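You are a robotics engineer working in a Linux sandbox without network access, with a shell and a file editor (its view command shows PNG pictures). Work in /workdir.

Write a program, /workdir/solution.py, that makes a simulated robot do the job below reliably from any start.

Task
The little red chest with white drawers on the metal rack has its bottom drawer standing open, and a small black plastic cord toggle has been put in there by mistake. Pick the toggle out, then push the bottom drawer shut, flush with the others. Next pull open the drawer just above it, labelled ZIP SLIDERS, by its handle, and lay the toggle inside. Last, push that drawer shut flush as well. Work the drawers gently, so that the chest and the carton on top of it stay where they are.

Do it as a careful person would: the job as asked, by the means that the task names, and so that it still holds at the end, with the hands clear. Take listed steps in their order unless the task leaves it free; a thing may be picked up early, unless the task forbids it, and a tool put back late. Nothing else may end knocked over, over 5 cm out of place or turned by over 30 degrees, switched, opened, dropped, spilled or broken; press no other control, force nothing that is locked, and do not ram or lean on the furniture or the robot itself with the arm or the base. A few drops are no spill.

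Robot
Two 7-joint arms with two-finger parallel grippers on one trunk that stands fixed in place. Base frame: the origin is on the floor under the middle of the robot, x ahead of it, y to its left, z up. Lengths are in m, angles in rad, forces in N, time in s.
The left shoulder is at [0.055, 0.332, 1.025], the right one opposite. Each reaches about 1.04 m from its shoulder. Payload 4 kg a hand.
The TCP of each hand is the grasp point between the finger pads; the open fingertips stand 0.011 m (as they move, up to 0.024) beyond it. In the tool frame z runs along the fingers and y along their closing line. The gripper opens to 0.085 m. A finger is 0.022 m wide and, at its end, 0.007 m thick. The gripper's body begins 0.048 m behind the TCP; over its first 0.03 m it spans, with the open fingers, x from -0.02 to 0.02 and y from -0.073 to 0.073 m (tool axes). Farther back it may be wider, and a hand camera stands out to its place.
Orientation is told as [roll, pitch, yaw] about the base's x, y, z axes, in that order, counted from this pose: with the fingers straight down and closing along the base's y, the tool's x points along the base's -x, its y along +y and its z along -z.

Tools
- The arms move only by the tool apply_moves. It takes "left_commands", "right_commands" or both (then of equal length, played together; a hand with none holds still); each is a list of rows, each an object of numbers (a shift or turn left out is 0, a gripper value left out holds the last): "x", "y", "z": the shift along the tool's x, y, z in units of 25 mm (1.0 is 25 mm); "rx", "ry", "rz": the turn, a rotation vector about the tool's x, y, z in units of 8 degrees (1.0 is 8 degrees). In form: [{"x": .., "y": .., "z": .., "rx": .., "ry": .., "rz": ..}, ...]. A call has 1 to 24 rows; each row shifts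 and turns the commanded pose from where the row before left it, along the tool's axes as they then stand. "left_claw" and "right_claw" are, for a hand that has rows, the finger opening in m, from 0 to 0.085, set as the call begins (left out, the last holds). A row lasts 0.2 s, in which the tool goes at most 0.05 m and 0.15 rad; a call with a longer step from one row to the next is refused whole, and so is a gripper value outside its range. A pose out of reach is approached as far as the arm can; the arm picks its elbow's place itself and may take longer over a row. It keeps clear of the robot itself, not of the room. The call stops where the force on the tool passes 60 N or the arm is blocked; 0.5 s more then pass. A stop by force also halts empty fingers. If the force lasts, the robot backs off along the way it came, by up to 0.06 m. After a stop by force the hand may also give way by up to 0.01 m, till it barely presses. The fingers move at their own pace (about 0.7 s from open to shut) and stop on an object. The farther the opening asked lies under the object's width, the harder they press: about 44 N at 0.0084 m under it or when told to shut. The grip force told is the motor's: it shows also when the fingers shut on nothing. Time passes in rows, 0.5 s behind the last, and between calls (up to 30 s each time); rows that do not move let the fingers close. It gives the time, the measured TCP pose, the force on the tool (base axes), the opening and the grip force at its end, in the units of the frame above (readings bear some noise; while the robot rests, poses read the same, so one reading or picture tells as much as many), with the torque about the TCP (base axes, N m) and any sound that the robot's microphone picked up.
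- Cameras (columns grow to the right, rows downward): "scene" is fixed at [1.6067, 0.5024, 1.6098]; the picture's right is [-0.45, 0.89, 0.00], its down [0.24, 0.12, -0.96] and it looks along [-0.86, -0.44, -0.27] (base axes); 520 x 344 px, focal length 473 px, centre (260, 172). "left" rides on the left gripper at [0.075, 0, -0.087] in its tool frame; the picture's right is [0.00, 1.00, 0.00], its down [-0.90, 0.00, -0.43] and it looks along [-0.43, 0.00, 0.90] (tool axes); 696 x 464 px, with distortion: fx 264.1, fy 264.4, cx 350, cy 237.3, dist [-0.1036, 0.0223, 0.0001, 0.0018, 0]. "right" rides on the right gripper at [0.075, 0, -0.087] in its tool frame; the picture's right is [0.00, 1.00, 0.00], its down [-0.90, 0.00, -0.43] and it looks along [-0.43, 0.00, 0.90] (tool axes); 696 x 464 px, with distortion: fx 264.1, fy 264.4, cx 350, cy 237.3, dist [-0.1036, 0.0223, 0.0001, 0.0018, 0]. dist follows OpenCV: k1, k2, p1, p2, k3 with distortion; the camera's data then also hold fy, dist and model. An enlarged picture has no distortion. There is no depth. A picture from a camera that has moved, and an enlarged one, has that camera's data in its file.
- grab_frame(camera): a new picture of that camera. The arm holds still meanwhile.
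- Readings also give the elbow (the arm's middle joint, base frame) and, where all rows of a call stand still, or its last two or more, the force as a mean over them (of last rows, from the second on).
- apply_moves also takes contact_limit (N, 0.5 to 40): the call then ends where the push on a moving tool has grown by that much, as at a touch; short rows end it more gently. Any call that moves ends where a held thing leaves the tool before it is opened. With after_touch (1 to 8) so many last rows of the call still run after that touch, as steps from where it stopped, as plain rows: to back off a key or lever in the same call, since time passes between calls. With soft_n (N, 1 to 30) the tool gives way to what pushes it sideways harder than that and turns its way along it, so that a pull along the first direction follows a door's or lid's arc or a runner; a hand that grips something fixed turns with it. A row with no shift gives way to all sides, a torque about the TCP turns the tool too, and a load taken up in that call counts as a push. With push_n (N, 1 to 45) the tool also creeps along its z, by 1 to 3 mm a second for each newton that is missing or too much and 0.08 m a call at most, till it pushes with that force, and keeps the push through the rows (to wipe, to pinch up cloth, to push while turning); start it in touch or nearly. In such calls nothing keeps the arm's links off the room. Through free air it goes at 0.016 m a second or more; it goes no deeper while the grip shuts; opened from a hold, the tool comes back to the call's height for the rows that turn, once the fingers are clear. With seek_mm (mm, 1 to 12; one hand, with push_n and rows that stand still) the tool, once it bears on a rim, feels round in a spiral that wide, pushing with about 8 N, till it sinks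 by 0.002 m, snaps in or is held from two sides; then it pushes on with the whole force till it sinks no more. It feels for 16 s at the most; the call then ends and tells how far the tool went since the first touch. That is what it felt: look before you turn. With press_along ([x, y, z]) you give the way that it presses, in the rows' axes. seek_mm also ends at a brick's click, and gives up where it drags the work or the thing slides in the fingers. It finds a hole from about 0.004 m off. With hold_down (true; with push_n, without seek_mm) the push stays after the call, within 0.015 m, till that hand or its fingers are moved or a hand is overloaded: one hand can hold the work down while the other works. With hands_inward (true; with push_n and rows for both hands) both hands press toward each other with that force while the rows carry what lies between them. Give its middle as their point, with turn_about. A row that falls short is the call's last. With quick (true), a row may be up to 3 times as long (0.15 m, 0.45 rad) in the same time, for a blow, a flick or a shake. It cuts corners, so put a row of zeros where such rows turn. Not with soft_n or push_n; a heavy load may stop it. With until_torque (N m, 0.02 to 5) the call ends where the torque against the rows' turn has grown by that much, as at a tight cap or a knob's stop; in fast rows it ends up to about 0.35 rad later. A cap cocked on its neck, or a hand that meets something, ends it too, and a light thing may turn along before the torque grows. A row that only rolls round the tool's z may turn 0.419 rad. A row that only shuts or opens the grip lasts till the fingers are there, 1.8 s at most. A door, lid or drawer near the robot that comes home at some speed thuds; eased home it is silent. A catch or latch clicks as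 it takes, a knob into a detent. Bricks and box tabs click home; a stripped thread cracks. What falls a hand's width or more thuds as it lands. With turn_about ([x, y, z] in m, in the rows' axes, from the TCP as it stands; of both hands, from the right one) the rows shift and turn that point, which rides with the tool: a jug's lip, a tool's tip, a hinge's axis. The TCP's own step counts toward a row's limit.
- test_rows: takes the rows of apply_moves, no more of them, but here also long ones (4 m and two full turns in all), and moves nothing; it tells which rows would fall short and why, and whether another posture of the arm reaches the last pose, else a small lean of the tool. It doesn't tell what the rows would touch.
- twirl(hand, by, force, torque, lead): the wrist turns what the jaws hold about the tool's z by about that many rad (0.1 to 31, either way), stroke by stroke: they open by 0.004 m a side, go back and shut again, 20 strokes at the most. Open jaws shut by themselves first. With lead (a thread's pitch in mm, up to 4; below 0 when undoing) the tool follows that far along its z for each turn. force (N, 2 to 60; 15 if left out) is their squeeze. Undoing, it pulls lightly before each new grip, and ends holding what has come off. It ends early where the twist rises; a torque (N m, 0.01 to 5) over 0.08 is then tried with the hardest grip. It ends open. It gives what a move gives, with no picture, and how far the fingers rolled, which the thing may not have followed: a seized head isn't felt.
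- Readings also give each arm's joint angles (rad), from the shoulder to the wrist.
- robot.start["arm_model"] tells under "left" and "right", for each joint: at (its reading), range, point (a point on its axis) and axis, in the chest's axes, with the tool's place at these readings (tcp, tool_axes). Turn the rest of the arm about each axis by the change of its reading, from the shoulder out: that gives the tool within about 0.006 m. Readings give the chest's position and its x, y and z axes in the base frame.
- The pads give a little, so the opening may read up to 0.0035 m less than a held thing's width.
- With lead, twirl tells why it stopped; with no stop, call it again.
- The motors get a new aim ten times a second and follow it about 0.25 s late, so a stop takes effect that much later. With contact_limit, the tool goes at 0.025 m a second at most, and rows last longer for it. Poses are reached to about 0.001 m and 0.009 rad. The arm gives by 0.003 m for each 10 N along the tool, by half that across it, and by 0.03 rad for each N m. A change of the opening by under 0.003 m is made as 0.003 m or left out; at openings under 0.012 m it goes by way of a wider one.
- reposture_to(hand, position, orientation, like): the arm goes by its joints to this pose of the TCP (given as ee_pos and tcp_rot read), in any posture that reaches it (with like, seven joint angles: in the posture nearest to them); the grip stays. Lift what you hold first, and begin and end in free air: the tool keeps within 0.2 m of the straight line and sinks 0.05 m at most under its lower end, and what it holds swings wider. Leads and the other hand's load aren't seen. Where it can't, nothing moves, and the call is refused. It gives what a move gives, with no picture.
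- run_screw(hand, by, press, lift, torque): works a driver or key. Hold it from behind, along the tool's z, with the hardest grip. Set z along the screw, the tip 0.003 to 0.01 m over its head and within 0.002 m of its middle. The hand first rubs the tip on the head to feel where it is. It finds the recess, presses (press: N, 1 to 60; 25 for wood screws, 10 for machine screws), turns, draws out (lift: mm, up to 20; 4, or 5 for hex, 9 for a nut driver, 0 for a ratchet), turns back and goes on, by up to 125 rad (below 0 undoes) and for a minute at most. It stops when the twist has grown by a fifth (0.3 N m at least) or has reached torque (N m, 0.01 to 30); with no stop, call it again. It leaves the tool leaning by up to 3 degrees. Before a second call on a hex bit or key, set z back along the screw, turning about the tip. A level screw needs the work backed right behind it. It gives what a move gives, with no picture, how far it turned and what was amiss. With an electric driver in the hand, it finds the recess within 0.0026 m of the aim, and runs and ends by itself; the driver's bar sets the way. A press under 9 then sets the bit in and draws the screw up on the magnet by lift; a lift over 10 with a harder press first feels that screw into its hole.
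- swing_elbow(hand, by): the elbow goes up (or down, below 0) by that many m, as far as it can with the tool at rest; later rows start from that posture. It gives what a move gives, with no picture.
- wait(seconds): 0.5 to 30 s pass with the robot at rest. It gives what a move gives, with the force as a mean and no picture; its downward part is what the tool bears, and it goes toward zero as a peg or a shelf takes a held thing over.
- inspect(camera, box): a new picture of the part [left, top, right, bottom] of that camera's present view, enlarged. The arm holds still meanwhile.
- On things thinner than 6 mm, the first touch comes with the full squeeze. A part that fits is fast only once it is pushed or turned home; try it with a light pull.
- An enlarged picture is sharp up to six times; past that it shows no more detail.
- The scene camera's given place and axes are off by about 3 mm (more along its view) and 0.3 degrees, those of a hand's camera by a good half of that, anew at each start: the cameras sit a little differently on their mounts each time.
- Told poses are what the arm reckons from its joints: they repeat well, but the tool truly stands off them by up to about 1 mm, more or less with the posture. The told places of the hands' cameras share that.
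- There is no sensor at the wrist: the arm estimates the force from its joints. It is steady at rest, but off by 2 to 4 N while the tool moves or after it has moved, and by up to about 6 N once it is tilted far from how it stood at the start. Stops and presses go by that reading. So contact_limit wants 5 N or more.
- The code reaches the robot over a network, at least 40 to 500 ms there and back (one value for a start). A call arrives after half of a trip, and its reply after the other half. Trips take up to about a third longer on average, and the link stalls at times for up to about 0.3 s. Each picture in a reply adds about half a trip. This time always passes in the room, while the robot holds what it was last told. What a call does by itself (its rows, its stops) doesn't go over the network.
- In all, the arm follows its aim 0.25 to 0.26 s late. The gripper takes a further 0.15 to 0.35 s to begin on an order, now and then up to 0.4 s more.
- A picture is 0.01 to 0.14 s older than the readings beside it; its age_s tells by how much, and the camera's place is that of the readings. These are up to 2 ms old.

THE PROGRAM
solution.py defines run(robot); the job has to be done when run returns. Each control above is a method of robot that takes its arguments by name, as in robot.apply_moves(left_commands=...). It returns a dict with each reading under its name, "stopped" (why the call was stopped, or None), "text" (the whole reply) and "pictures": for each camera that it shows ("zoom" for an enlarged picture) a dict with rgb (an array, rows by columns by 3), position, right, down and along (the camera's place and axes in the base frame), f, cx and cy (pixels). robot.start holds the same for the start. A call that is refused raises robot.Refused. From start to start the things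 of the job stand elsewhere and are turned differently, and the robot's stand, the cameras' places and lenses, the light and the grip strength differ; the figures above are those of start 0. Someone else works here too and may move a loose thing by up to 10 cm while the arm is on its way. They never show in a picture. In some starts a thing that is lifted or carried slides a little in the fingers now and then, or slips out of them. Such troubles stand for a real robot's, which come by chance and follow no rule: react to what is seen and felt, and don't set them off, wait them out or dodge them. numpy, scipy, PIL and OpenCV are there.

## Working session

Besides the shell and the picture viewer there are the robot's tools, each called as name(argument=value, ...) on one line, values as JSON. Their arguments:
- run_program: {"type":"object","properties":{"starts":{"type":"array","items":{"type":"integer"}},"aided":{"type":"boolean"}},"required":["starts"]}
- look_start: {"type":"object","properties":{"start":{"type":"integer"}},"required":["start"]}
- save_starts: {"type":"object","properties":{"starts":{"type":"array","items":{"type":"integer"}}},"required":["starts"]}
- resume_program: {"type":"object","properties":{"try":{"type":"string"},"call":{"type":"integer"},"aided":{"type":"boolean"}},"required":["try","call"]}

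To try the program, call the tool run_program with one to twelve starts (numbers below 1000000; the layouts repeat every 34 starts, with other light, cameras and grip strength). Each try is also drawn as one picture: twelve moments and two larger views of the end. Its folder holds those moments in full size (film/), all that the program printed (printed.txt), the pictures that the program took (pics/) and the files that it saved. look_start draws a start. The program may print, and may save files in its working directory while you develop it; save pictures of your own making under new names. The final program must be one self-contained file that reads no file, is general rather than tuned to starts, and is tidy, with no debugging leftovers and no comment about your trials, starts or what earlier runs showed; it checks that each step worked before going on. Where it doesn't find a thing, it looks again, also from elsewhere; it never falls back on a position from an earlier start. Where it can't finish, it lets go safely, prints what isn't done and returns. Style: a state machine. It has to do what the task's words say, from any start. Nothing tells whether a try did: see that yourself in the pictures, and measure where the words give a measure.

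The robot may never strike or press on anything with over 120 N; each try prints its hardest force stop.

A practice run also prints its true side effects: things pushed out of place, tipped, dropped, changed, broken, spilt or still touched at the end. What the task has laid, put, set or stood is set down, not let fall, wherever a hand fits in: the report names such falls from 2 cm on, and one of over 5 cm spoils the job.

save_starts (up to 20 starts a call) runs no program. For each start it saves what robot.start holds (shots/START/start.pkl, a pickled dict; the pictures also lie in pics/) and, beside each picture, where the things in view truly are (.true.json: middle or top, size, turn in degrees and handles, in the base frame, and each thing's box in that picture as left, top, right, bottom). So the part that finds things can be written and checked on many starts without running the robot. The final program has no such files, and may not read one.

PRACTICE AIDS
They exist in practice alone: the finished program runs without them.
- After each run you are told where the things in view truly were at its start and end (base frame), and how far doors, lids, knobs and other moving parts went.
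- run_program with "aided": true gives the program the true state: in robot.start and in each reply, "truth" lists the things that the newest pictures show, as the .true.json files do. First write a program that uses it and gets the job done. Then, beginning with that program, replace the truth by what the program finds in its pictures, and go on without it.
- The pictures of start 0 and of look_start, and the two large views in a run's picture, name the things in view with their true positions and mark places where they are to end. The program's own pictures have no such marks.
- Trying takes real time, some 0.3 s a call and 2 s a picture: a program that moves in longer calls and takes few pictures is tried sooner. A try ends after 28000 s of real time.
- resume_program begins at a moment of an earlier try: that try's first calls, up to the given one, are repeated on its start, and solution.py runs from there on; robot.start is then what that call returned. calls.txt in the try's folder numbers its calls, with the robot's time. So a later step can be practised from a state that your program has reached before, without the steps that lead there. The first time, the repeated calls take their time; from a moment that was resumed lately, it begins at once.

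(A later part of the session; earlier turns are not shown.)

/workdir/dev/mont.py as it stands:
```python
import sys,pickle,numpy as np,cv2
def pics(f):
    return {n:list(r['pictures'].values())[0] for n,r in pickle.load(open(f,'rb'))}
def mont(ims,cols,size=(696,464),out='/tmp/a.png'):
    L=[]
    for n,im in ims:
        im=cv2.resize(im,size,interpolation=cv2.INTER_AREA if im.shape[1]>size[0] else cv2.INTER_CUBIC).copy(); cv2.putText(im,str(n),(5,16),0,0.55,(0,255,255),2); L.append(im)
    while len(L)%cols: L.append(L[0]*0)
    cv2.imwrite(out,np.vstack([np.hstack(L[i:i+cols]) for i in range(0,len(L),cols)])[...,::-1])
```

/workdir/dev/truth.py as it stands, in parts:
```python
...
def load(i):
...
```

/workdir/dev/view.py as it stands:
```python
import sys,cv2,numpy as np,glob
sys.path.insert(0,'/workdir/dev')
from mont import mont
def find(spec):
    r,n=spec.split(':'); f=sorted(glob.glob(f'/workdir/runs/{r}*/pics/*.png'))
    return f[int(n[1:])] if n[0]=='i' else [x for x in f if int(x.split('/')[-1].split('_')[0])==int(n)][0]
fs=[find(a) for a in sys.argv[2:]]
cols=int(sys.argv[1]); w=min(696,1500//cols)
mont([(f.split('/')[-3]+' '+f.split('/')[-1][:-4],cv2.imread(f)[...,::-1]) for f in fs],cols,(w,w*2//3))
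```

run_program(starts=[3001,3012,3023,3034,3045,3056,3067,3078,3089,3100,3111,3122])

```text
start 3001: the program ran to its end; ended at 246 s after 139 calls; force stops 0; side effects: none; picture: runs/036_start3001/film.png
truly, at the start (base frame, m): cord toggle middle [0.565, -0.392, 1.099], turned 78.0 degrees; zip teeth drawer middle [0.593, -0.404, 1.102], slid to 0.12 (shut 0.0, open 0.128); zip sliders drawer middle [0.593, -0.524, 1.16], slid to 0.0 (shut 0.0, open 0.128); pattern block middle [0.31, -0.595, 1.19], turned -180.0 degrees; cut bundle middle [0.13, -0.505, 1.125], turned -95.0 degrees; cut bundle middle [0.13, -0.505, 1.095], turned -90.0 degrees; zip pullers drawer middle [0.593, -0.524, 1.276], slid to 0.0 (shut 0.0, open 0.128); zip ends drawer middle [0.593, -0.524, 1.218], slid to 0.0 (shut 0.0, open 0.128); sealed carton middle [0.583, -0.53, 1.37], turned -180.0 degrees; little chest middle [0.593, -0.53, 1.2], turned -180.0 degrees; bag of cords middle [0.511, -0.558, 1.61], turned -180.0 degrees
truly, at the end (base frame, m): cord toggle middle [0.592, -0.503, 1.157], turned 112.0 degrees; zip teeth drawer middle [0.593, -0.522, 1.102], slid to 0.0001 (shut 0.0, open 0.128); zip sliders drawer middle [0.593, -0.522, 1.16], slid to 0.0 (shut 0.0, open 0.128); zip ends drawer middle [0.593, -0.522, 1.218], slid to 0.0 (shut 0.0, open 0.128); zip pullers drawer middle [0.593, -0.522, 1.276], slid to 0.0 (shut 0.0, open 0.128); little chest middle [0.593, -0.529, 1.2], turned -180.0 degrees; sealed carton middle [0.584, -0.529, 1.37], turned -180.0 degrees; pattern block middle [0.31, -0.595, 1.19], turned -180.0 degrees
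truly, parts that move: zip teeth drawer slides from 0 (shut) to 128 (open) mm: 120 at the start, 0.1 to 120 on the way, 0.1 at the end; zip sliders drawer slides from 0 (shut) to 128 (open) mm: 0 at the start, 0 to 116.6 on the way, 0 at the end; zip pullers drawer slides from 0 (shut) to 128 (open) mm: 0 at the start, 0 to 0 on the way, 0 at the end; zip ends drawer slides from 0 (shut) to 128 (open) mm: 0 at the start, 0 to 0 on the way, 0 at the end
Done: the toggle lies in the ZIP SLIDERS drawer, and both drawers are shut.

start 3012: the program ran to its end; ended at 200 s after 121 calls; force stops 0; side effects: none; picture: runs/036_start3012/film.png
truly, at the start (base frame, m): cord toggle middle [0.586, -0.456, 1.099], turned 128.0 degrees; zip teeth drawer middle [0.55, -0.466, 1.102], slid to 0.12 (shut 0.0, open 0.128); zip sliders drawer middle [0.55, -0.586, 1.16], slid to 0.0 (shut 0.0, open 0.128); cut bundle middle [0.13, -0.505, 1.125], turned -95.0 degrees; pattern block middle [0.31, -0.595, 1.19], turned -180.0 degrees; cut bundle middle [0.13, -0.505, 1.095], turned -90.0 degrees; zip pullers drawer middle [0.55, -0.586, 1.276], slid to 0.0 (shut 0.0, open 0.128); zip ends drawer middle [0.55, -0.586, 1.218], slid to 0.0 (shut 0.0, open 0.128); sealed carton middle [0.54, -0.592, 1.37], turned -180.0 degrees; little chest middle [0.55, -0.592, 1.2], turned -180.0 degrees; bag of cords middle [0.511, -0.558, 1.61], turned -180.0 degrees
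truly, at the end (base frame, m): cord toggle middle [0.551, -0.568, 1.157], turned 100.0 degrees; zip teeth drawer middle [0.55, -0.586, 1.102], slid to 0.0 (shut 0.0, open 0.128); zip sliders drawer middle [0.55, -0.586, 1.16], slid to 0.0 (shut 0.0, open 0.128); zip ends drawer middle [0.55, -0.586, 1.218], slid to 0.0 (shut 0.0, open 0.128); zip pullers drawer middle [0.55, -0.586, 1.276], slid to 0.0 (shut 0.0, open 0.128); little chest middle [0.55, -0.592, 1.2], turned -180.0 degrees; sealed carton middle [0.541, -0.592, 1.37], turned -180.0 degrees; pattern block middle [0.31, -0.595, 1.19], turned -180.0 degrees; cut bundle middle [0.13, -0.505, 1.125], turned -95.0 degrees; cut bundle middle [0.13, -0.505, 1.095], turned -90.0 degrees; bag of cords middle [0.511, -0.558, 1.61], turned -180.0 degrees; label basket middle [0.55, -0.635, 0.92], turned -180.0 degrees
truly, parts that move: zip teeth drawer slides from 0 (shut) to 128 (open) mm: 120 at the start, -0 to 120 on the way, 0 at the end; zip sliders drawer slides from 0 (shut) to 128 (open) mm: 0 at the start, 0 to 116.2 on the way, 0 at the end; zip pullers drawer slides from 0 (shut) to 128 (open) mm: 0 at the start, 0 to 0 on the way, 0 at the end; zip ends drawer slides from 0 (shut) to 128 (open) mm: 0 at the start, 0 to 0 on the way, 0 at the end
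Done: the toggle lies in the ZIP SLIDERS drawer, and both drawers are shut.

start 3023: the program ran to its end; ended at 366 s after 175 calls; force stops 0; side effects: none; picture: runs/036_start3023/film.png
truly, at the start (base frame, m): cord toggle middle [0.528, -0.501, 1.099], turned 16.0 degrees; zip teeth drawer middle [0.6, -0.466, 1.102], slid to 0.12 (shut 0.0, open 0.128); zip sliders drawer middle [0.6, -0.586, 1.16], slid to 0.0 (shut 0.0, open 0.128); cut bundle middle [0.18, -0.505, 1.125], turned -95.0 degrees; cut bundle middle [0.18, -0.505, 1.095], turned -90.0 degrees; pattern block middle [0.36, -0.595, 1.19], turned -180.0 degrees; zip pullers drawer middle [0.6, -0.586, 1.276], slid to 0.0 (shut 0.0, open 0.128); zip ends drawer middle [0.6, -0.586, 1.218], slid to 0.0 (shut 0.0, open 0.128); sealed carton middle [0.59, -0.592, 1.37], turned -180.0 degrees; little chest middle [0.6, -0.592, 1.2], turned -180.0 degrees
truly, at the end (base frame, m): cord toggle middle [0.601, -0.572, 1.157], turned 20.0 degrees; zip teeth drawer middle [0.6, -0.588, 1.102], slid to 0.0 (shut 0.0, open 0.128); zip sliders drawer middle [0.6, -0.588, 1.16], slid to 0.0 (shut 0.0, open 0.128); zip ends drawer middle [0.6, -0.588, 1.218], slid to 0.0 (shut 0.0, open 0.128); zip pullers drawer middle [0.6, -0.588, 1.276], slid to 0.0 (shut 0.0, open 0.128); little chest middle [0.6, -0.594, 1.2], turned -180.0 degrees; sealed carton middle [0.59, -0.594, 1.37], turned -180.0 degrees; pattern block middle [0.36, -0.595, 1.19], turned -180.0 degrees; cut bundle middle [0.18, -0.505, 1.125], turned -95.0 degrees; cut bundle middle [0.18, -0.505, 1.095], turned -90.0 degrees; label basket middle [0.6, -0.635, 0.92], turned -180.0 degrees; bag of cords middle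 [0.56, -0.558, 1.61], turned -180.0 degrees
truly, parts that move: zip teeth drawer slides from 0 (shut) to 128 (open) mm: 120 at the start, -0 to 120.1 on the way, 0 at the end; zip sliders drawer slides from 0 (shut) to 128 (open) mm: 0 at the start, 0 to 117.6 on the way, 0 at the end; zip pullers drawer slides from 0 (shut) to 128 (open) mm: 0 at the start, 0 to 0 on the way, 0 at the end; zip ends drawer slides from 0 (shut) to 128 (open) mm: 0 at the start, 0 to 0 on the way, 0 at the end
Done: the toggle lies in the ZIP SLIDERS drawer, and both drawers are shut.

start 3034: the program ran to its end; ended at 446 s after 191 calls; force stops 0; side effects: none; picture: runs/036_start3034/film.png
truly, at the start (base frame, m): cord toggle middle [0.65, -0.433, 1.099], turned -95.0 degrees; zip teeth drawer middle [0.709, -0.404, 1.102], slid to 0.12 (shut 0.0, open 0.128); zip sliders drawer middle [0.709, -0.524, 1.16], slid to 0.0 (shut 0.0, open 0.128); cut bundle middle [0.23, -0.505, 1.125], turned -95.0 degrees; cut bundle middle [0.23, -0.505, 1.095], turned -90.0 degrees; pattern block middle [0.41, -0.595, 1.19], turned -180.0 degrees; zip pullers drawer middle [0.709, -0.524, 1.276], slid to 0.0 (shut 0.0, open 0.128); zip ends drawer middle [0.709, -0.524, 1.218], slid to 0.0 (shut 0.0, open 0.128); sealed carton middle [0.699, -0.53, 1.37], turned -180.0 degrees; little chest middle [0.709, -0.53, 1.2], turned -180.0 degrees
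truly, at the end (base frame, m): zip teeth drawer middle [0.709, -0.525, 1.102], slid to 0.0 (shut 0.0, open 0.128); zip sliders drawer middle [0.709, -0.525, 1.16], slid to 0.0 (shut 0.0, open 0.128); zip ends drawer middle [0.709, -0.525, 1.218], slid to 0.0 (shut 0.0, open 0.128); zip pullers drawer middle [0.709, -0.525, 1.276], slid to 0.0 (shut 0.0, open 0.128); little chest middle [0.709, -0.531, 1.2], turned -180.0 degrees; sealed carton middle [0.699, -0.531, 1.37], turned -180.0 degrees; pattern block middle [0.41, -0.595, 1.19], turned -180.0 degrees
truly, parts that move: zip teeth drawer slides from 0 (shut) to 128 (open) mm: 120 at the start, -0 to 120.1 on the way, 0 at the end; zip sliders drawer slides from 0 (shut) to 128 (open) mm: 0 at the start, 0 to 118.1 on the way, 0 at the end; zip pullers drawer slides from 0 (shut) to 128 (open) mm: 0 at the start, 0 to 0 on the way, 0 at the end; zip ends drawer slides from 0 (shut) to 128 (open) mm: 0 at the start, 0 to 0 on the way, 0 at the end
Done: the toggle lies in the ZIP SLIDERS drawer, and both drawers are shut.

start 3045: the program ran to its end; ended at 303 s after 166 calls; force stops 0; side effects: none; picture: runs/036_start3045/film.png
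truly, at the start (base frame, m): zip teeth drawer middle [0.115, -0.615, 1.102], slid to 0.12 (shut 0.0, open 0.128); zip sliders drawer middle [0.03, -0.7, 1.16], slid to 0.0 (shut 0.0, open 0.128); zip pullers drawer middle [0.03, -0.7, 1.276], slid to 0.0 (shut 0.0, open 0.128); zip ends drawer middle [0.03, -0.7, 1.218], slid to 0.0 (shut 0.0, open 0.128)
truly, at the end (base frame, m): cord toggle middle [0.042, -0.688, 1.157], turned 40.0 degrees; zip teeth drawer middle [0.029, -0.701, 1.102], slid to 0.0 (shut 0.0, open 0.128); zip sliders drawer middle [0.029, -0.701, 1.16], slid to 0.0 (shut 0.0, open 0.128); zip ends drawer middle [0.029, -0.701, 1.218], slid to 0.0 (shut 0.0, open 0.128); zip pullers drawer middle [0.029, -0.701, 1.276], slid to 0.0 (shut 0.0, open 0.128); little chest middle [0.024, -0.706, 1.2], turned 135.0 degrees; sealed carton middle [0.017, -0.699, 1.37], turned 135.0 degrees; pattern block middle [-0.166, -0.605, 1.19], turned 135.0 degrees; cut bundle middle [-0.23, -0.414, 1.125], turned -140.0 degrees; cut bundle middle [-0.23, -0.414, 1.095], turned -135.0 degrees; bag of cords middle [0.001, -0.72, 1.61], turned 135.0 degrees
truly, parts that move: zip teeth drawer slides from 0 (shut) to 128 (open) mm: 120 at the start, -0 to 120.1 on the way, 0 at the end; zip sliders drawer slides from 0 (shut) to 128 (open) mm: 0 at the start, 0 to 118.2 on the way, 0 at the end; zip pullers drawer slides from 0 (shut) to 128 (open) mm: 0 at the start, 0 to 0 on the way, 0 at the end; zip ends drawer slides from 0 (shut) to 128 (open) mm: 0 at the start, 0 to 0 on the way, 0 at the end
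Done: the toggle lies in the ZIP SLIDERS drawer, and both drawers are shut.

start 3056: the program ran to its end; ended at 213 s after 121 calls; force stops 0; side effects: none; picture: runs/036_start3056/film.png
truly, at the start (base frame, m): cord toggle middle [0.597, -0.51, 1.099], turned -147.0 degrees; zip teeth drawer middle [0.55, -0.482, 1.102], slid to 0.12 (shut 0.0, open 0.128); zip sliders drawer middle [0.55, -0.602, 1.16], slid to 0.0 (shut 0.0, open 0.128); pattern block middle [0.31, -0.595, 1.19], turned -180.0 degrees; cut bundle middle [0.13, -0.505, 1.125], turned -95.0 degrees; cut bundle middle [0.13, -0.505, 1.095], turned -90.0 degrees; zip pullers drawer middle [0.55, -0.602, 1.276], slid to 0.0 (shut 0.0, open 0.128); zip ends drawer middle [0.55, -0.602, 1.218], slid to 0.0 (shut 0.0, open 0.128); sealed carton middle [0.54, -0.608, 1.37], turned -180.0 degrees; little chest middle [0.55, -0.608, 1.2], turned -180.0 degrees; bag of cords middle [0.51, -0.558, 1.61], turned -180.0 degrees
truly, at the end (base frame, m): cord toggle middle [0.551, -0.582, 1.157], turned -170.0 degrees; zip teeth drawer middle [0.55, -0.601, 1.102], slid to 0.0 (shut 0.0, open 0.128); zip sliders drawer middle [0.55, -0.601, 1.16], slid to 0.0 (shut 0.0, open 0.128); zip ends drawer middle [0.55, -0.601, 1.218], slid to 0.0 (shut 0.0, open 0.128); zip pullers drawer middle [0.55, -0.601, 1.276], slid to 0.0 (shut 0.0, open 0.128); little chest middle [0.55, -0.607, 1.2], turned -180.0 degrees; sealed carton middle [0.54, -0.608, 1.37], turned -180.0 degrees; pattern block middle [0.31, -0.595, 1.19], turned -180.0 degrees; cut bundle middle [0.13, -0.505, 1.125], turned -95.0 degrees; cut bundle middle [0.13, -0.505, 1.095], turned -90.0 degrees;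 label basket middle [0.55, -0.635, 0.92], turned -180.0 degrees; bag of cords middle [0.51, -0.558, 1.61], turned -180.0 degrees
truly, parts that move: zip teeth drawer slides from 0 (shut) to 128 (open) mm: 120 at the start, -0 to 120 on the way, 0 at the end; zip sliders drawer slides from 0 (shut) to 128 (open) mm: 0 at the start, 0 to 115.7 on the way, 0 at the end; zip pullers drawer slides from 0 (shut) to 128 (open) mm: 0 at the start, 0 to 0 on the way, 0 at the end; zip ends drawer slides from 0 (shut) to 128 (open) mm: 0 at the start, 0 to 0 on the way, 0 at the end
Done: the toggle lies in the ZIP SLIDERS drawer, and both drawers are shut.

start 3067: the program ran to its end; ended at 296 s after 148 calls; force stops 0; side effects: none; picture: runs/036_start3067/film.png
truly, at the start (base frame, m): cord toggle middle [0.568, -0.452, 1.099], turned -137.0 degrees; zip teeth drawer middle [0.5, -0.481, 1.102], slid to 0.12 (shut 0.0, open 0.128); zip sliders drawer middle [0.5, -0.601, 1.16], slid to 0.0 (shut 0.0, open 0.128); pattern block middle [0.26, -0.595, 1.19], turned -180.0 degrees; cut bundle middle [0.08, -0.505, 1.125], turned -95.0 degrees; cut bundle middle [0.08, -0.505, 1.095], turned -90.0 degrees; zip pullers drawer middle [0.5, -0.601, 1.276], slid to 0.0 (shut 0.0, open 0.128); zip ends drawer middle [0.5, -0.601, 1.218], slid to 0.0 (shut 0.0, open 0.128); sealed carton middle [0.49, -0.607, 1.37], turned -180.0 degrees; little chest middle [0.5, -0.607, 1.2], turned -180.0 degrees; bag of cords middle [0.46, -0.558, 1.61], turned -180.0 degrees
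truly, at the end (base frame, m): cord toggle middle [0.5, -0.587, 1.157], turned -169.0 degrees; zip teeth drawer middle [0.5, -0.603, 1.102], slid to 0.0 (shut 0.0, open 0.128); zip sliders drawer middle [0.5, -0.603, 1.16], slid to 0.0 (shut 0.0, open 0.128); zip ends drawer middle [0.5, -0.603, 1.218], slid to 0.0 (shut 0.0, open 0.128); zip pullers drawer middle [0.5, -0.603, 1.276], slid to 0.0 (shut 0.0, open 0.128); little chest middle [0.5, -0.609, 1.2], turned -180.0 degrees; sealed carton middle [0.49, -0.609, 1.37], turned -180.0 degrees; pattern block middle [0.26, -0.595, 1.19], turned -180.0 degrees; cut bundle middle [0.08, -0.505, 1.125], turned -95.0 degrees; cut bundle middle [0.08, -0.505, 1.095], turned -90.0 degrees; label basket middle [0.5, -0.635, 0.92], turned -180.0 degrees; bag of cords middle [0.46, -0.558, 1.61], turned -180.0 degrees
truly, parts that move: zip teeth drawer slides from 0 (shut) to 128 (open) mm: 120 at the start, -0 to 120 on the way, 0 at the end; zip sliders drawer slides from 0 (shut) to 128 (open) mm: 0 at the start, 0 to 117.6 on the way, 0 at the end; zip pullers drawer slides from 0 (shut) to 128 (open) mm: 0 at the start, 0 to 0 on the way, 0 at the end; zip ends drawer slides from 0 (shut) to 128 (open) mm: 0 at the start, 0 to 0 on the way, 0 at the end
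Done: the toggle lies in the ZIP SLIDERS drawer, and both drawers are shut.

start 3078: the program ran to its end; ended at 365 s after 180 calls; force stops 0; side effects: none; picture: runs/036_start3078/film.png
truly, at the start (base frame, m): zip teeth drawer middle [0.55, -0.477, 1.102], slid to 0.12 (shut 0.0, open 0.128); zip sliders drawer middle [0.55, -0.597, 1.16], slid to 0.0 (shut 0.0, open 0.128); cut bundle middle [0.13, -0.505, 1.125], turned -95.0 degrees; cut bundle middle [0.13, -0.505, 1.095], turned -90.0 degrees; pattern block middle [0.31, -0.595, 1.19], turned -180.0 degrees; zip pullers drawer middle [0.55, -0.597, 1.276], slid to 0.0 (shut 0.0, open 0.128); zip ends drawer middle [0.55, -0.597, 1.218], slid to 0.0 (shut 0.0, open 0.128); sealed carton middle [0.54, -0.603, 1.37], turned -180.0 degrees
truly, at the end (base frame, m): cord toggle middle [0.55, -0.578, 1.157], turned 11.0 degrees; zip teeth drawer middle [0.55, -0.598, 1.102], slid to 0.0 (shut 0.0, open 0.128); zip sliders drawer middle [0.55, -0.598, 1.16], slid to 0.0 (shut 0.0, open 0.128); zip ends drawer middle [0.55, -0.598, 1.218], slid to 0.0 (shut 0.0, open 0.128); zip pullers drawer middle [0.55, -0.598, 1.276], slid to 0.0 (shut 0.0, open 0.128); little chest middle [0.55, -0.605, 1.2], turned -179.0 degrees; sealed carton middle [0.541, -0.605, 1.37], turned -179.0 degrees; pattern block middle [0.31, -0.595, 1.19], turned -180.0 degrees; cut bundle middle [0.13, -0.505, 1.125], turned -95.0 degrees; cut bundle middle [0.13, -0.505, 1.095], turned -90.0 degrees; label basket middle [0.55, -0.635, 0.92], turned -180.0 degrees; bag of cords middle [0.51, -0.558, 1.61], turned -180.0 degrees
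truly, parts that move: zip teeth drawer slides from 0 (shut) to 128 (open) mm: 120 at the start, -0 to 120 on the way, 0 at the end; zip sliders drawer slides from 0 (shut) to 128 (open) mm: 0 at the start, 0 to 116 on the way, 0 at the end; zip pullers drawer slides from 0 (shut) to 128 (open) mm: 0 at the start, 0 to 0 on the way, 0 at the end; zip ends drawer slides from 0 (shut) to 128 (open) mm: 0 at the start, 0 to 0 on the way, 0 at the end
Done: the toggle lies in the ZIP SLIDERS drawer, and both drawers are shut.

start 3089: the program ran to its end; ended at 310 s after 166 calls; force stops 0; side effects: none; picture: runs/036_start3089/film.png
truly, at the start (base frame, m): cord toggle middle [0.612, -0.373, 1.099], turned -3.0 degrees; zip teeth drawer middle [0.53, -0.404, 1.102], slid to 0.12 (shut 0.0, open 0.128); zip sliders drawer middle [0.53, -0.524, 1.16], slid to 0.0 (shut 0.0, open 0.128); pattern block middle [0.26, -0.595, 1.19], turned -180.0 degrees; cut bundle middle [0.08, -0.505, 1.125], turned -95.0 degrees; cut bundle middle [0.08, -0.505, 1.095], turned -90.0 degrees; zip pullers drawer middle [0.53, -0.524, 1.276], slid to 0.0 (shut 0.0, open 0.128); zip ends drawer middle [0.53, -0.524, 1.218], slid to 0.0 (shut 0.0, open 0.128); sealed carton middle [0.52, -0.53, 1.37], turned 180.0 degrees; little chest middle [0.53, -0.53, 1.2], turned 180.0 degrees; bag of cords middle [0.46, -0.558, 1.61], turned -180.0 degrees
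truly, at the end (base frame, m): cord toggle middle [0.531, -0.505, 1.157], turned 18.0 degrees; zip teeth drawer middle [0.53, -0.523, 1.102], slid to 0.0 (shut 0.0, open 0.128); zip sliders drawer middle [0.53, -0.523, 1.16], slid to 0.0 (shut 0.0, open 0.128); zip ends drawer middle [0.53, -0.523, 1.218], slid to 0.0 (shut 0.0, open 0.128); zip pullers drawer middle [0.53, -0.523, 1.276], slid to 0.0 (shut 0.0, open 0.128); little chest middle [0.53, -0.53, 1.2], turned 180.0 degrees; sealed carton middle [0.52, -0.53, 1.37], turned 180.0 degrees; pattern block middle [0.26, -0.595, 1.19], turned -180.0 degrees
truly, parts that move: zip teeth drawer slides from 0 (shut) to 128 (open) mm: 120 at the start, 0 to 120 on the way, 0 at the end; zip sliders drawer slides from 0 (shut) to 128 (open) mm: 0 at the start, 0 to 117.5 on the way, 0 at the end; zip pullers drawer slides from 0 (shut) to 128 (open) mm: 0 at the start, 0 to 0 on the way, 0 at the end; zip ends drawer slides from 0 (shut) to 128 (open) mm: 0 at the start, 0 to 0 on the way, 0 at the end
Done: the toggle lies in the ZIP SLIDERS drawer, and both drawers are shut.

start 3100: the program ran to its end; ended at 292 s after 150 calls; force stops 0; side effects: none; picture: runs/036_start3100/film.png
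truly, at the start (base frame, m): cord toggle middle [0.557, -0.419, 1.099], turned -3.0 degrees; zip teeth drawer middle [0.6, -0.465, 1.102], slid to 0.12 (shut 0.0, open 0.128); zip sliders drawer middle [0.6, -0.585, 1.16], slid to 0.0 (shut 0.0, open 0.128); cut bundle middle [0.18, -0.505, 1.125], turned -95.0 degrees; cut bundle middle [0.18, -0.505, 1.095], turned -90.0 degrees; pattern block middle [0.36, -0.595, 1.19], turned -180.0 degrees
truly, at the end (base frame, m): cord toggle middle [0.602, -0.565, 1.157], turned 20.0 degrees; zip teeth drawer middle [0.6, -0.585, 1.102], slid to 0.0 (shut 0.0, open 0.128); zip sliders drawer middle [0.6, -0.585, 1.16], slid to 0.0 (shut 0.0, open 0.128); zip ends drawer middle [0.6, -0.585, 1.218], slid to 0.0 (shut 0.0, open 0.128); zip pullers drawer middle [0.6, -0.585, 1.276], slid to 0.0 (shut 0.0, open 0.128); little chest middle [0.6, -0.592, 1.2], turned -180.0 degrees; sealed carton middle [0.591, -0.592, 1.37], turned -180.0 degrees; pattern block middle [0.36, -0.595, 1.19], turned -180.0 degrees; cut bundle middle [0.18, -0.505, 1.125], turned -95.0 degrees; cut bundle middle [0.18, -0.505, 1.095], turned -90.0 degrees; bag of cords middle [0.561, -0.558, 1.61], turned -180.0 degrees; label basket middle [0.6, -0.635, 0.92], turned -180.0 degrees
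truly, parts that move: zip teeth drawer slides from 0 (shut) to 128 (open) mm: 120 at the start, -0 to 120 on the way, 0 at the end; zip sliders drawer slides from 0 (shut) to 128 (open) mm: 0 at the start, 0 to 117.6 on the way, 0 at the end; zip ends drawer slides from 0 (shut) to 128 (open) mm: 0 at the start, 0 to 0 on the way, 0 at the end; zip pullers drawer slides from 0 (shut) to 128 (open) mm: 0 at the start, 0 to 0 on the way, 0 at the end
Done: the toggle lies in the ZIP SLIDERS drawer, and both drawers are shut.

start 3111: the program ran to its end; ended at 313 s after 159 calls; force stops 0; side effects: none; picture: runs/036_start3111/film.png
truly, at the start (base frame, m): cord toggle middle [0.092, -0.615, 1.099], turned -67.0 degrees; zip teeth drawer middle [0.109, -0.669, 1.102], slid to 0.12 (shut 0.0, open 0.128); zip sliders drawer middle [0.024, -0.754, 1.16], slid to 0.0 (shut 0.0, open 0.128); zip pullers drawer middle [0.024, -0.754, 1.276], slid to 0.0 (shut 0.0, open 0.128); zip ends drawer middle [0.024, -0.754, 1.218], slid to 0.0 (shut 0.0, open 0.128); little chest middle [0.02, -0.758, 1.2], turned 135.0 degrees; sealed carton middle [0.013, -0.751, 1.37], turned 135.0 degrees; pattern block middle [-0.166, -0.605, 1.19], turned 135.0 degrees; bag of cords middle [0.001, -0.72, 1.61], turned 135.0 degrees; label box middle [0.165, -1.023, 1.175], turned 135.0 degrees; label basket middle [-0.025, -0.803, 0.92], turned 135.0 degrees
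truly, at the end (base frame, m): cord toggle middle [0.036, -0.741, 1.157], turned -50.0 degrees; zip teeth drawer middle [0.022, -0.755, 1.102], slid to 0.0 (shut 0.0, open 0.128); zip sliders drawer middle [0.022, -0.755, 1.16], slid to 0.0 (shut 0.0, open 0.128); zip ends drawer middle [0.022, -0.755, 1.218], slid to 0.0 (shut 0.0, open 0.128); zip pullers drawer middle [0.022, -0.755, 1.276], slid to 0.0 (shut 0.0, open 0.128); little chest middle [0.018, -0.76, 1.2], turned 135.0 degrees; sealed carton middle [0.011, -0.752, 1.37], turned 135.0 degrees; pattern block middle [-0.166, -0.605, 1.19], turned 135.0 degrees; cut bundle middle [-0.23, -0.414, 1.125], turned -140.0 degrees; cut bundle middle [-0.23, -0.414, 1.095], turned -135.0 degrees; bag of cords middle [0.001, -0.72, 1.61], turned 135.0 degrees; label basket middle [-0.025, -0.803, 0.92], turned 135.0 degrees
truly, parts that move: zip teeth drawer slides from 0 (shut) to 128 (open) mm: 120 at the start, -0 to 120 on the way, 0 at the end; zip sliders drawer slides from 0 (shut) to 128 (open) mm: 0 at the start, 0 to 118.2 on the way, 0 at the end; zip pullers drawer slides from 0 (shut) to 128 (open) mm: 0 at the start, 0 to 0 on the way, 0 at the end; zip ends drawer slides from 0 (shut) to 128 (open) mm: 0 at the start, 0 to 0 on the way, 0 at the end
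Done: the toggle lies in the ZIP SLIDERS drawer, and both drawers are shut.

start 3122: the program ran to its end; ended at 338 s after 171 calls; force stops 0; side effects: none; picture: runs/036_start3122/film.png
truly, at the start (base frame, m): cord toggle middle [0.6, -0.565, 1.099], turned 117.0 degrees; zip teeth drawer middle [0.6, -0.527, 1.102], slid to 0.12 (shut 0.0, open 0.128); zip sliders drawer middle [0.6, -0.647, 1.16], slid to 0.0 (shut 0.0, open 0.128); cut bundle middle [0.18, -0.555, 1.125], turned -95.0 degrees; cut bundle middle [0.18, -0.555, 1.095], turned -90.0 degrees; pattern block middle [0.36, -0.645, 1.19], turned -180.0 degrees; zip pullers drawer middle [0.6, -0.647, 1.276], slid to 0.0 (shut 0.0, open 0.128); zip ends drawer middle [0.6, -0.647, 1.218], slid to 0.0 (shut 0.0, open 0.128); sealed carton middle [0.59, -0.653, 1.37], turned -180.0 degrees; little chest middle [0.6, -0.653, 1.2], turned -180.0 degrees
truly, at the end (base frame, m): cord toggle middle [0.599, -0.639, 1.157], turned 109.0 degrees; zip teeth drawer middle [0.6, -0.647, 1.102], slid to 0.0 (shut 0.0, open 0.128); zip sliders drawer middle [0.6, -0.647, 1.16], slid to 0.0 (shut 0.0, open 0.128); zip ends drawer middle [0.6, -0.647, 1.218], slid to 0.0 (shut 0.0, open 0.128); zip pullers drawer middle [0.6, -0.647, 1.276], slid to 0.0 (shut 0.0, open 0.128); little chest middle [0.6, -0.653, 1.2], turned -179.0 degrees; sealed carton middle [0.591, -0.654, 1.37], turned -179.0 degrees; pattern block middle [0.36, -0.645, 1.19], turned -180.0 degrees; cut bundle middle [0.18, -0.555, 1.125], turned -95.0 degrees; cut bundle middle [0.18, -0.555, 1.095], turned -90.0 degrees; label basket middle [0.6, -0.685, 0.92], turned -180.0 degrees; bag of cords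 middle [0.56, -0.608, 1.61], turned -180.0 degrees
truly, parts that move: zip teeth drawer slides from 0 (shut) to 128 (open) mm: 120 at the start, -0 to 120.1 on the way, 0 at the end; zip sliders drawer slides from 0 (shut) to 128 (open) mm: 0 at the start, 0 to 115.9 on the way, 0 at the end; zip pullers drawer slides from 0 (shut) to 128 (open) mm: 0 at the start, 0 to 0 on the way, 0 at the end; zip ends drawer slides from 0 (shut) to 128 (open) mm: 0 at the start, 0 to 0 on the way, 0 at the end
Done: the toggle lies in the ZIP SLIDERS drawer, and both drawers are shut.
```

```bash
cd /workdir && cmp solution.py runs/036_start3034/solution.py && echo same; for d in runs/036_*; do python - "$d" <<'EOF'
import sys,glob,json,os
d=sys.argv[1]; seq=''
for f in sorted(glob.glob(d+'/pics/*_right.json'))[1:]:
    j=json.load(open(f)); z=j['position'][2]; down=-j['along'][2]
    n=int(os.path.basename(f)[:3]); k=0
    while os.path.exists('%s/pics/%03d_zoom.json'%(d,n+k+1)): k+=1
    seq+=' %s%s'%('t' if z<1.2 else 'c',k if k!=1 else '')
print(os.path.basename(d),seq)
EOF
done; awk '{$1=$2=$3="";print}' runs/036_*/calls.txt | sort | uniq -c | sort -rn | head; ls runs/036_start3034/pics/*.png | xargs -n1 basename | tr '\n' ' '; python dev/view.py 4 036_start3034:i-10 036_start3034:i-9 036_start3034:i-8 036_start3034:i-7 036_start3034:i-6 036_start3034:i-4 036_start3034:i-2 036_start3034:i-1
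```

```text
same
036_start3001  c c c t c c c c t c c c c
036_start3012  c c c t c c c c t c c c c
036_start3023  c c c0 c c t c c c c0 t c c c c
036_start3034  c c c0 c0 c c c c t c c0 c c t c c c c
036_start3045  c c c c c t c c c c t c c c c
036_start3056  c c c t c c c c t c c c c
036_start3067  c c c2 t c c c c t c c c c
036_start3078  c c c c c t c c c c t c c c c
036_start3089  c c c c c t c c c c t c c c c
036_start3100  c c c t c c c c t c c c c
036_start3111  c c c c0 t c c c c t c c c c
036_start3122  c c c c c t c c c c t c c c c
    944    apply_moves
    597    reposture_to
    174    inspect
    172    grab_frame
000_left.png 000_right.png 000_scene.png 017_right.png 018_zoom.png 020_right.png 021_zoom.png 025_right.png 027_zoom.png 028_zoom.png 061_right.png 063_zoom.png 067_right.png 068_zoom.png 081_right.png 082_zoom.png 098_right.png 099_zoom.png 103_right.png 104_zoom.png 125_right.png 126_zoom.png 132_right.png 133_zoom.png 142_right.png 144_zoom.png 152_right.png 153_zoom.png 173_right.png 174_zoom.png 182_right.png 183_zoom.png 207_right.png 208_zoom.png 211_right.png 212_zoom.png 221_right.png 222_zoom.png 232_right.png 233_zoom.png 
```

View /tmp/a.png

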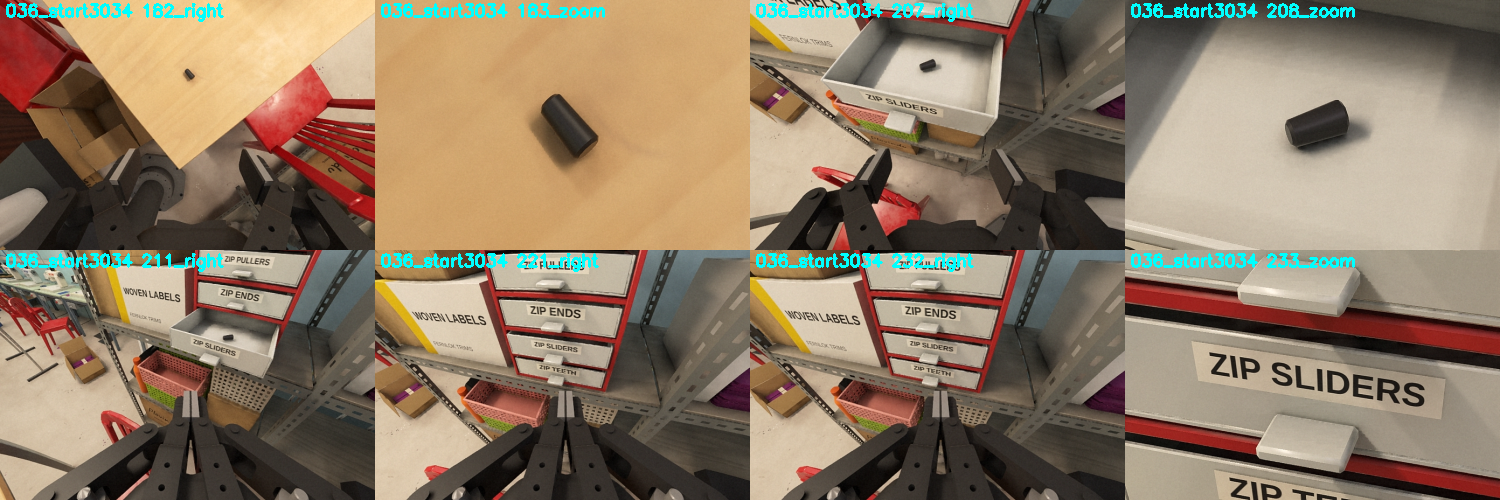

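```bash
cd /workdir && ls -d runs/036* && for f in $(find runs/036* -name solution.py); do cmp solution.py $f && echo same $f; done; python -m py_compile solution.py && echo compiled; wc -l solution.py; grep -n -E "open\(|imwrite|imread|pickle|truth|\.save\(|np\.load|DEBUG|debug" solution.py; grep -n "print(" solution.py; ls runs | tail -5
```

```text
runs/036_start3001
runs/036_start3012
runs/036_start3023
runs/036_start3034
runs/036_start3045
runs/036_start3056
runs/036_start3067
runs/036_start3078
runs/036_start3089
runs/036_start3100
runs/036_start3111
runs/036_start3122
same runs/036_start3001/solution.py
same runs/036_start3012/solution.py
same runs/036_start3023/solution.py
same runs/036_start3034/solution.py
same runs/036_start3045/solution.py
same runs/036_start3056/solution.py
same runs/036_start3067/solution.py
same runs/036_start3078/solution.py
same runs/036_start3089/solution.py
same runs/036_start3100/solution.py
same runs/036_start3111/solution.py
same runs/036_start3122/solution.py
compiled
1538 solution.py
1535:        print("Done: the toggle lies in the ZIP SLIDERS drawer, and both drawers are shut.")
1538:        print(f"Stopped: {reason}. Not done: {'; '.join(job.to_do)}.")
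036_start3078
036_start3089
036_start3100
036_start3111
036_start3122
```

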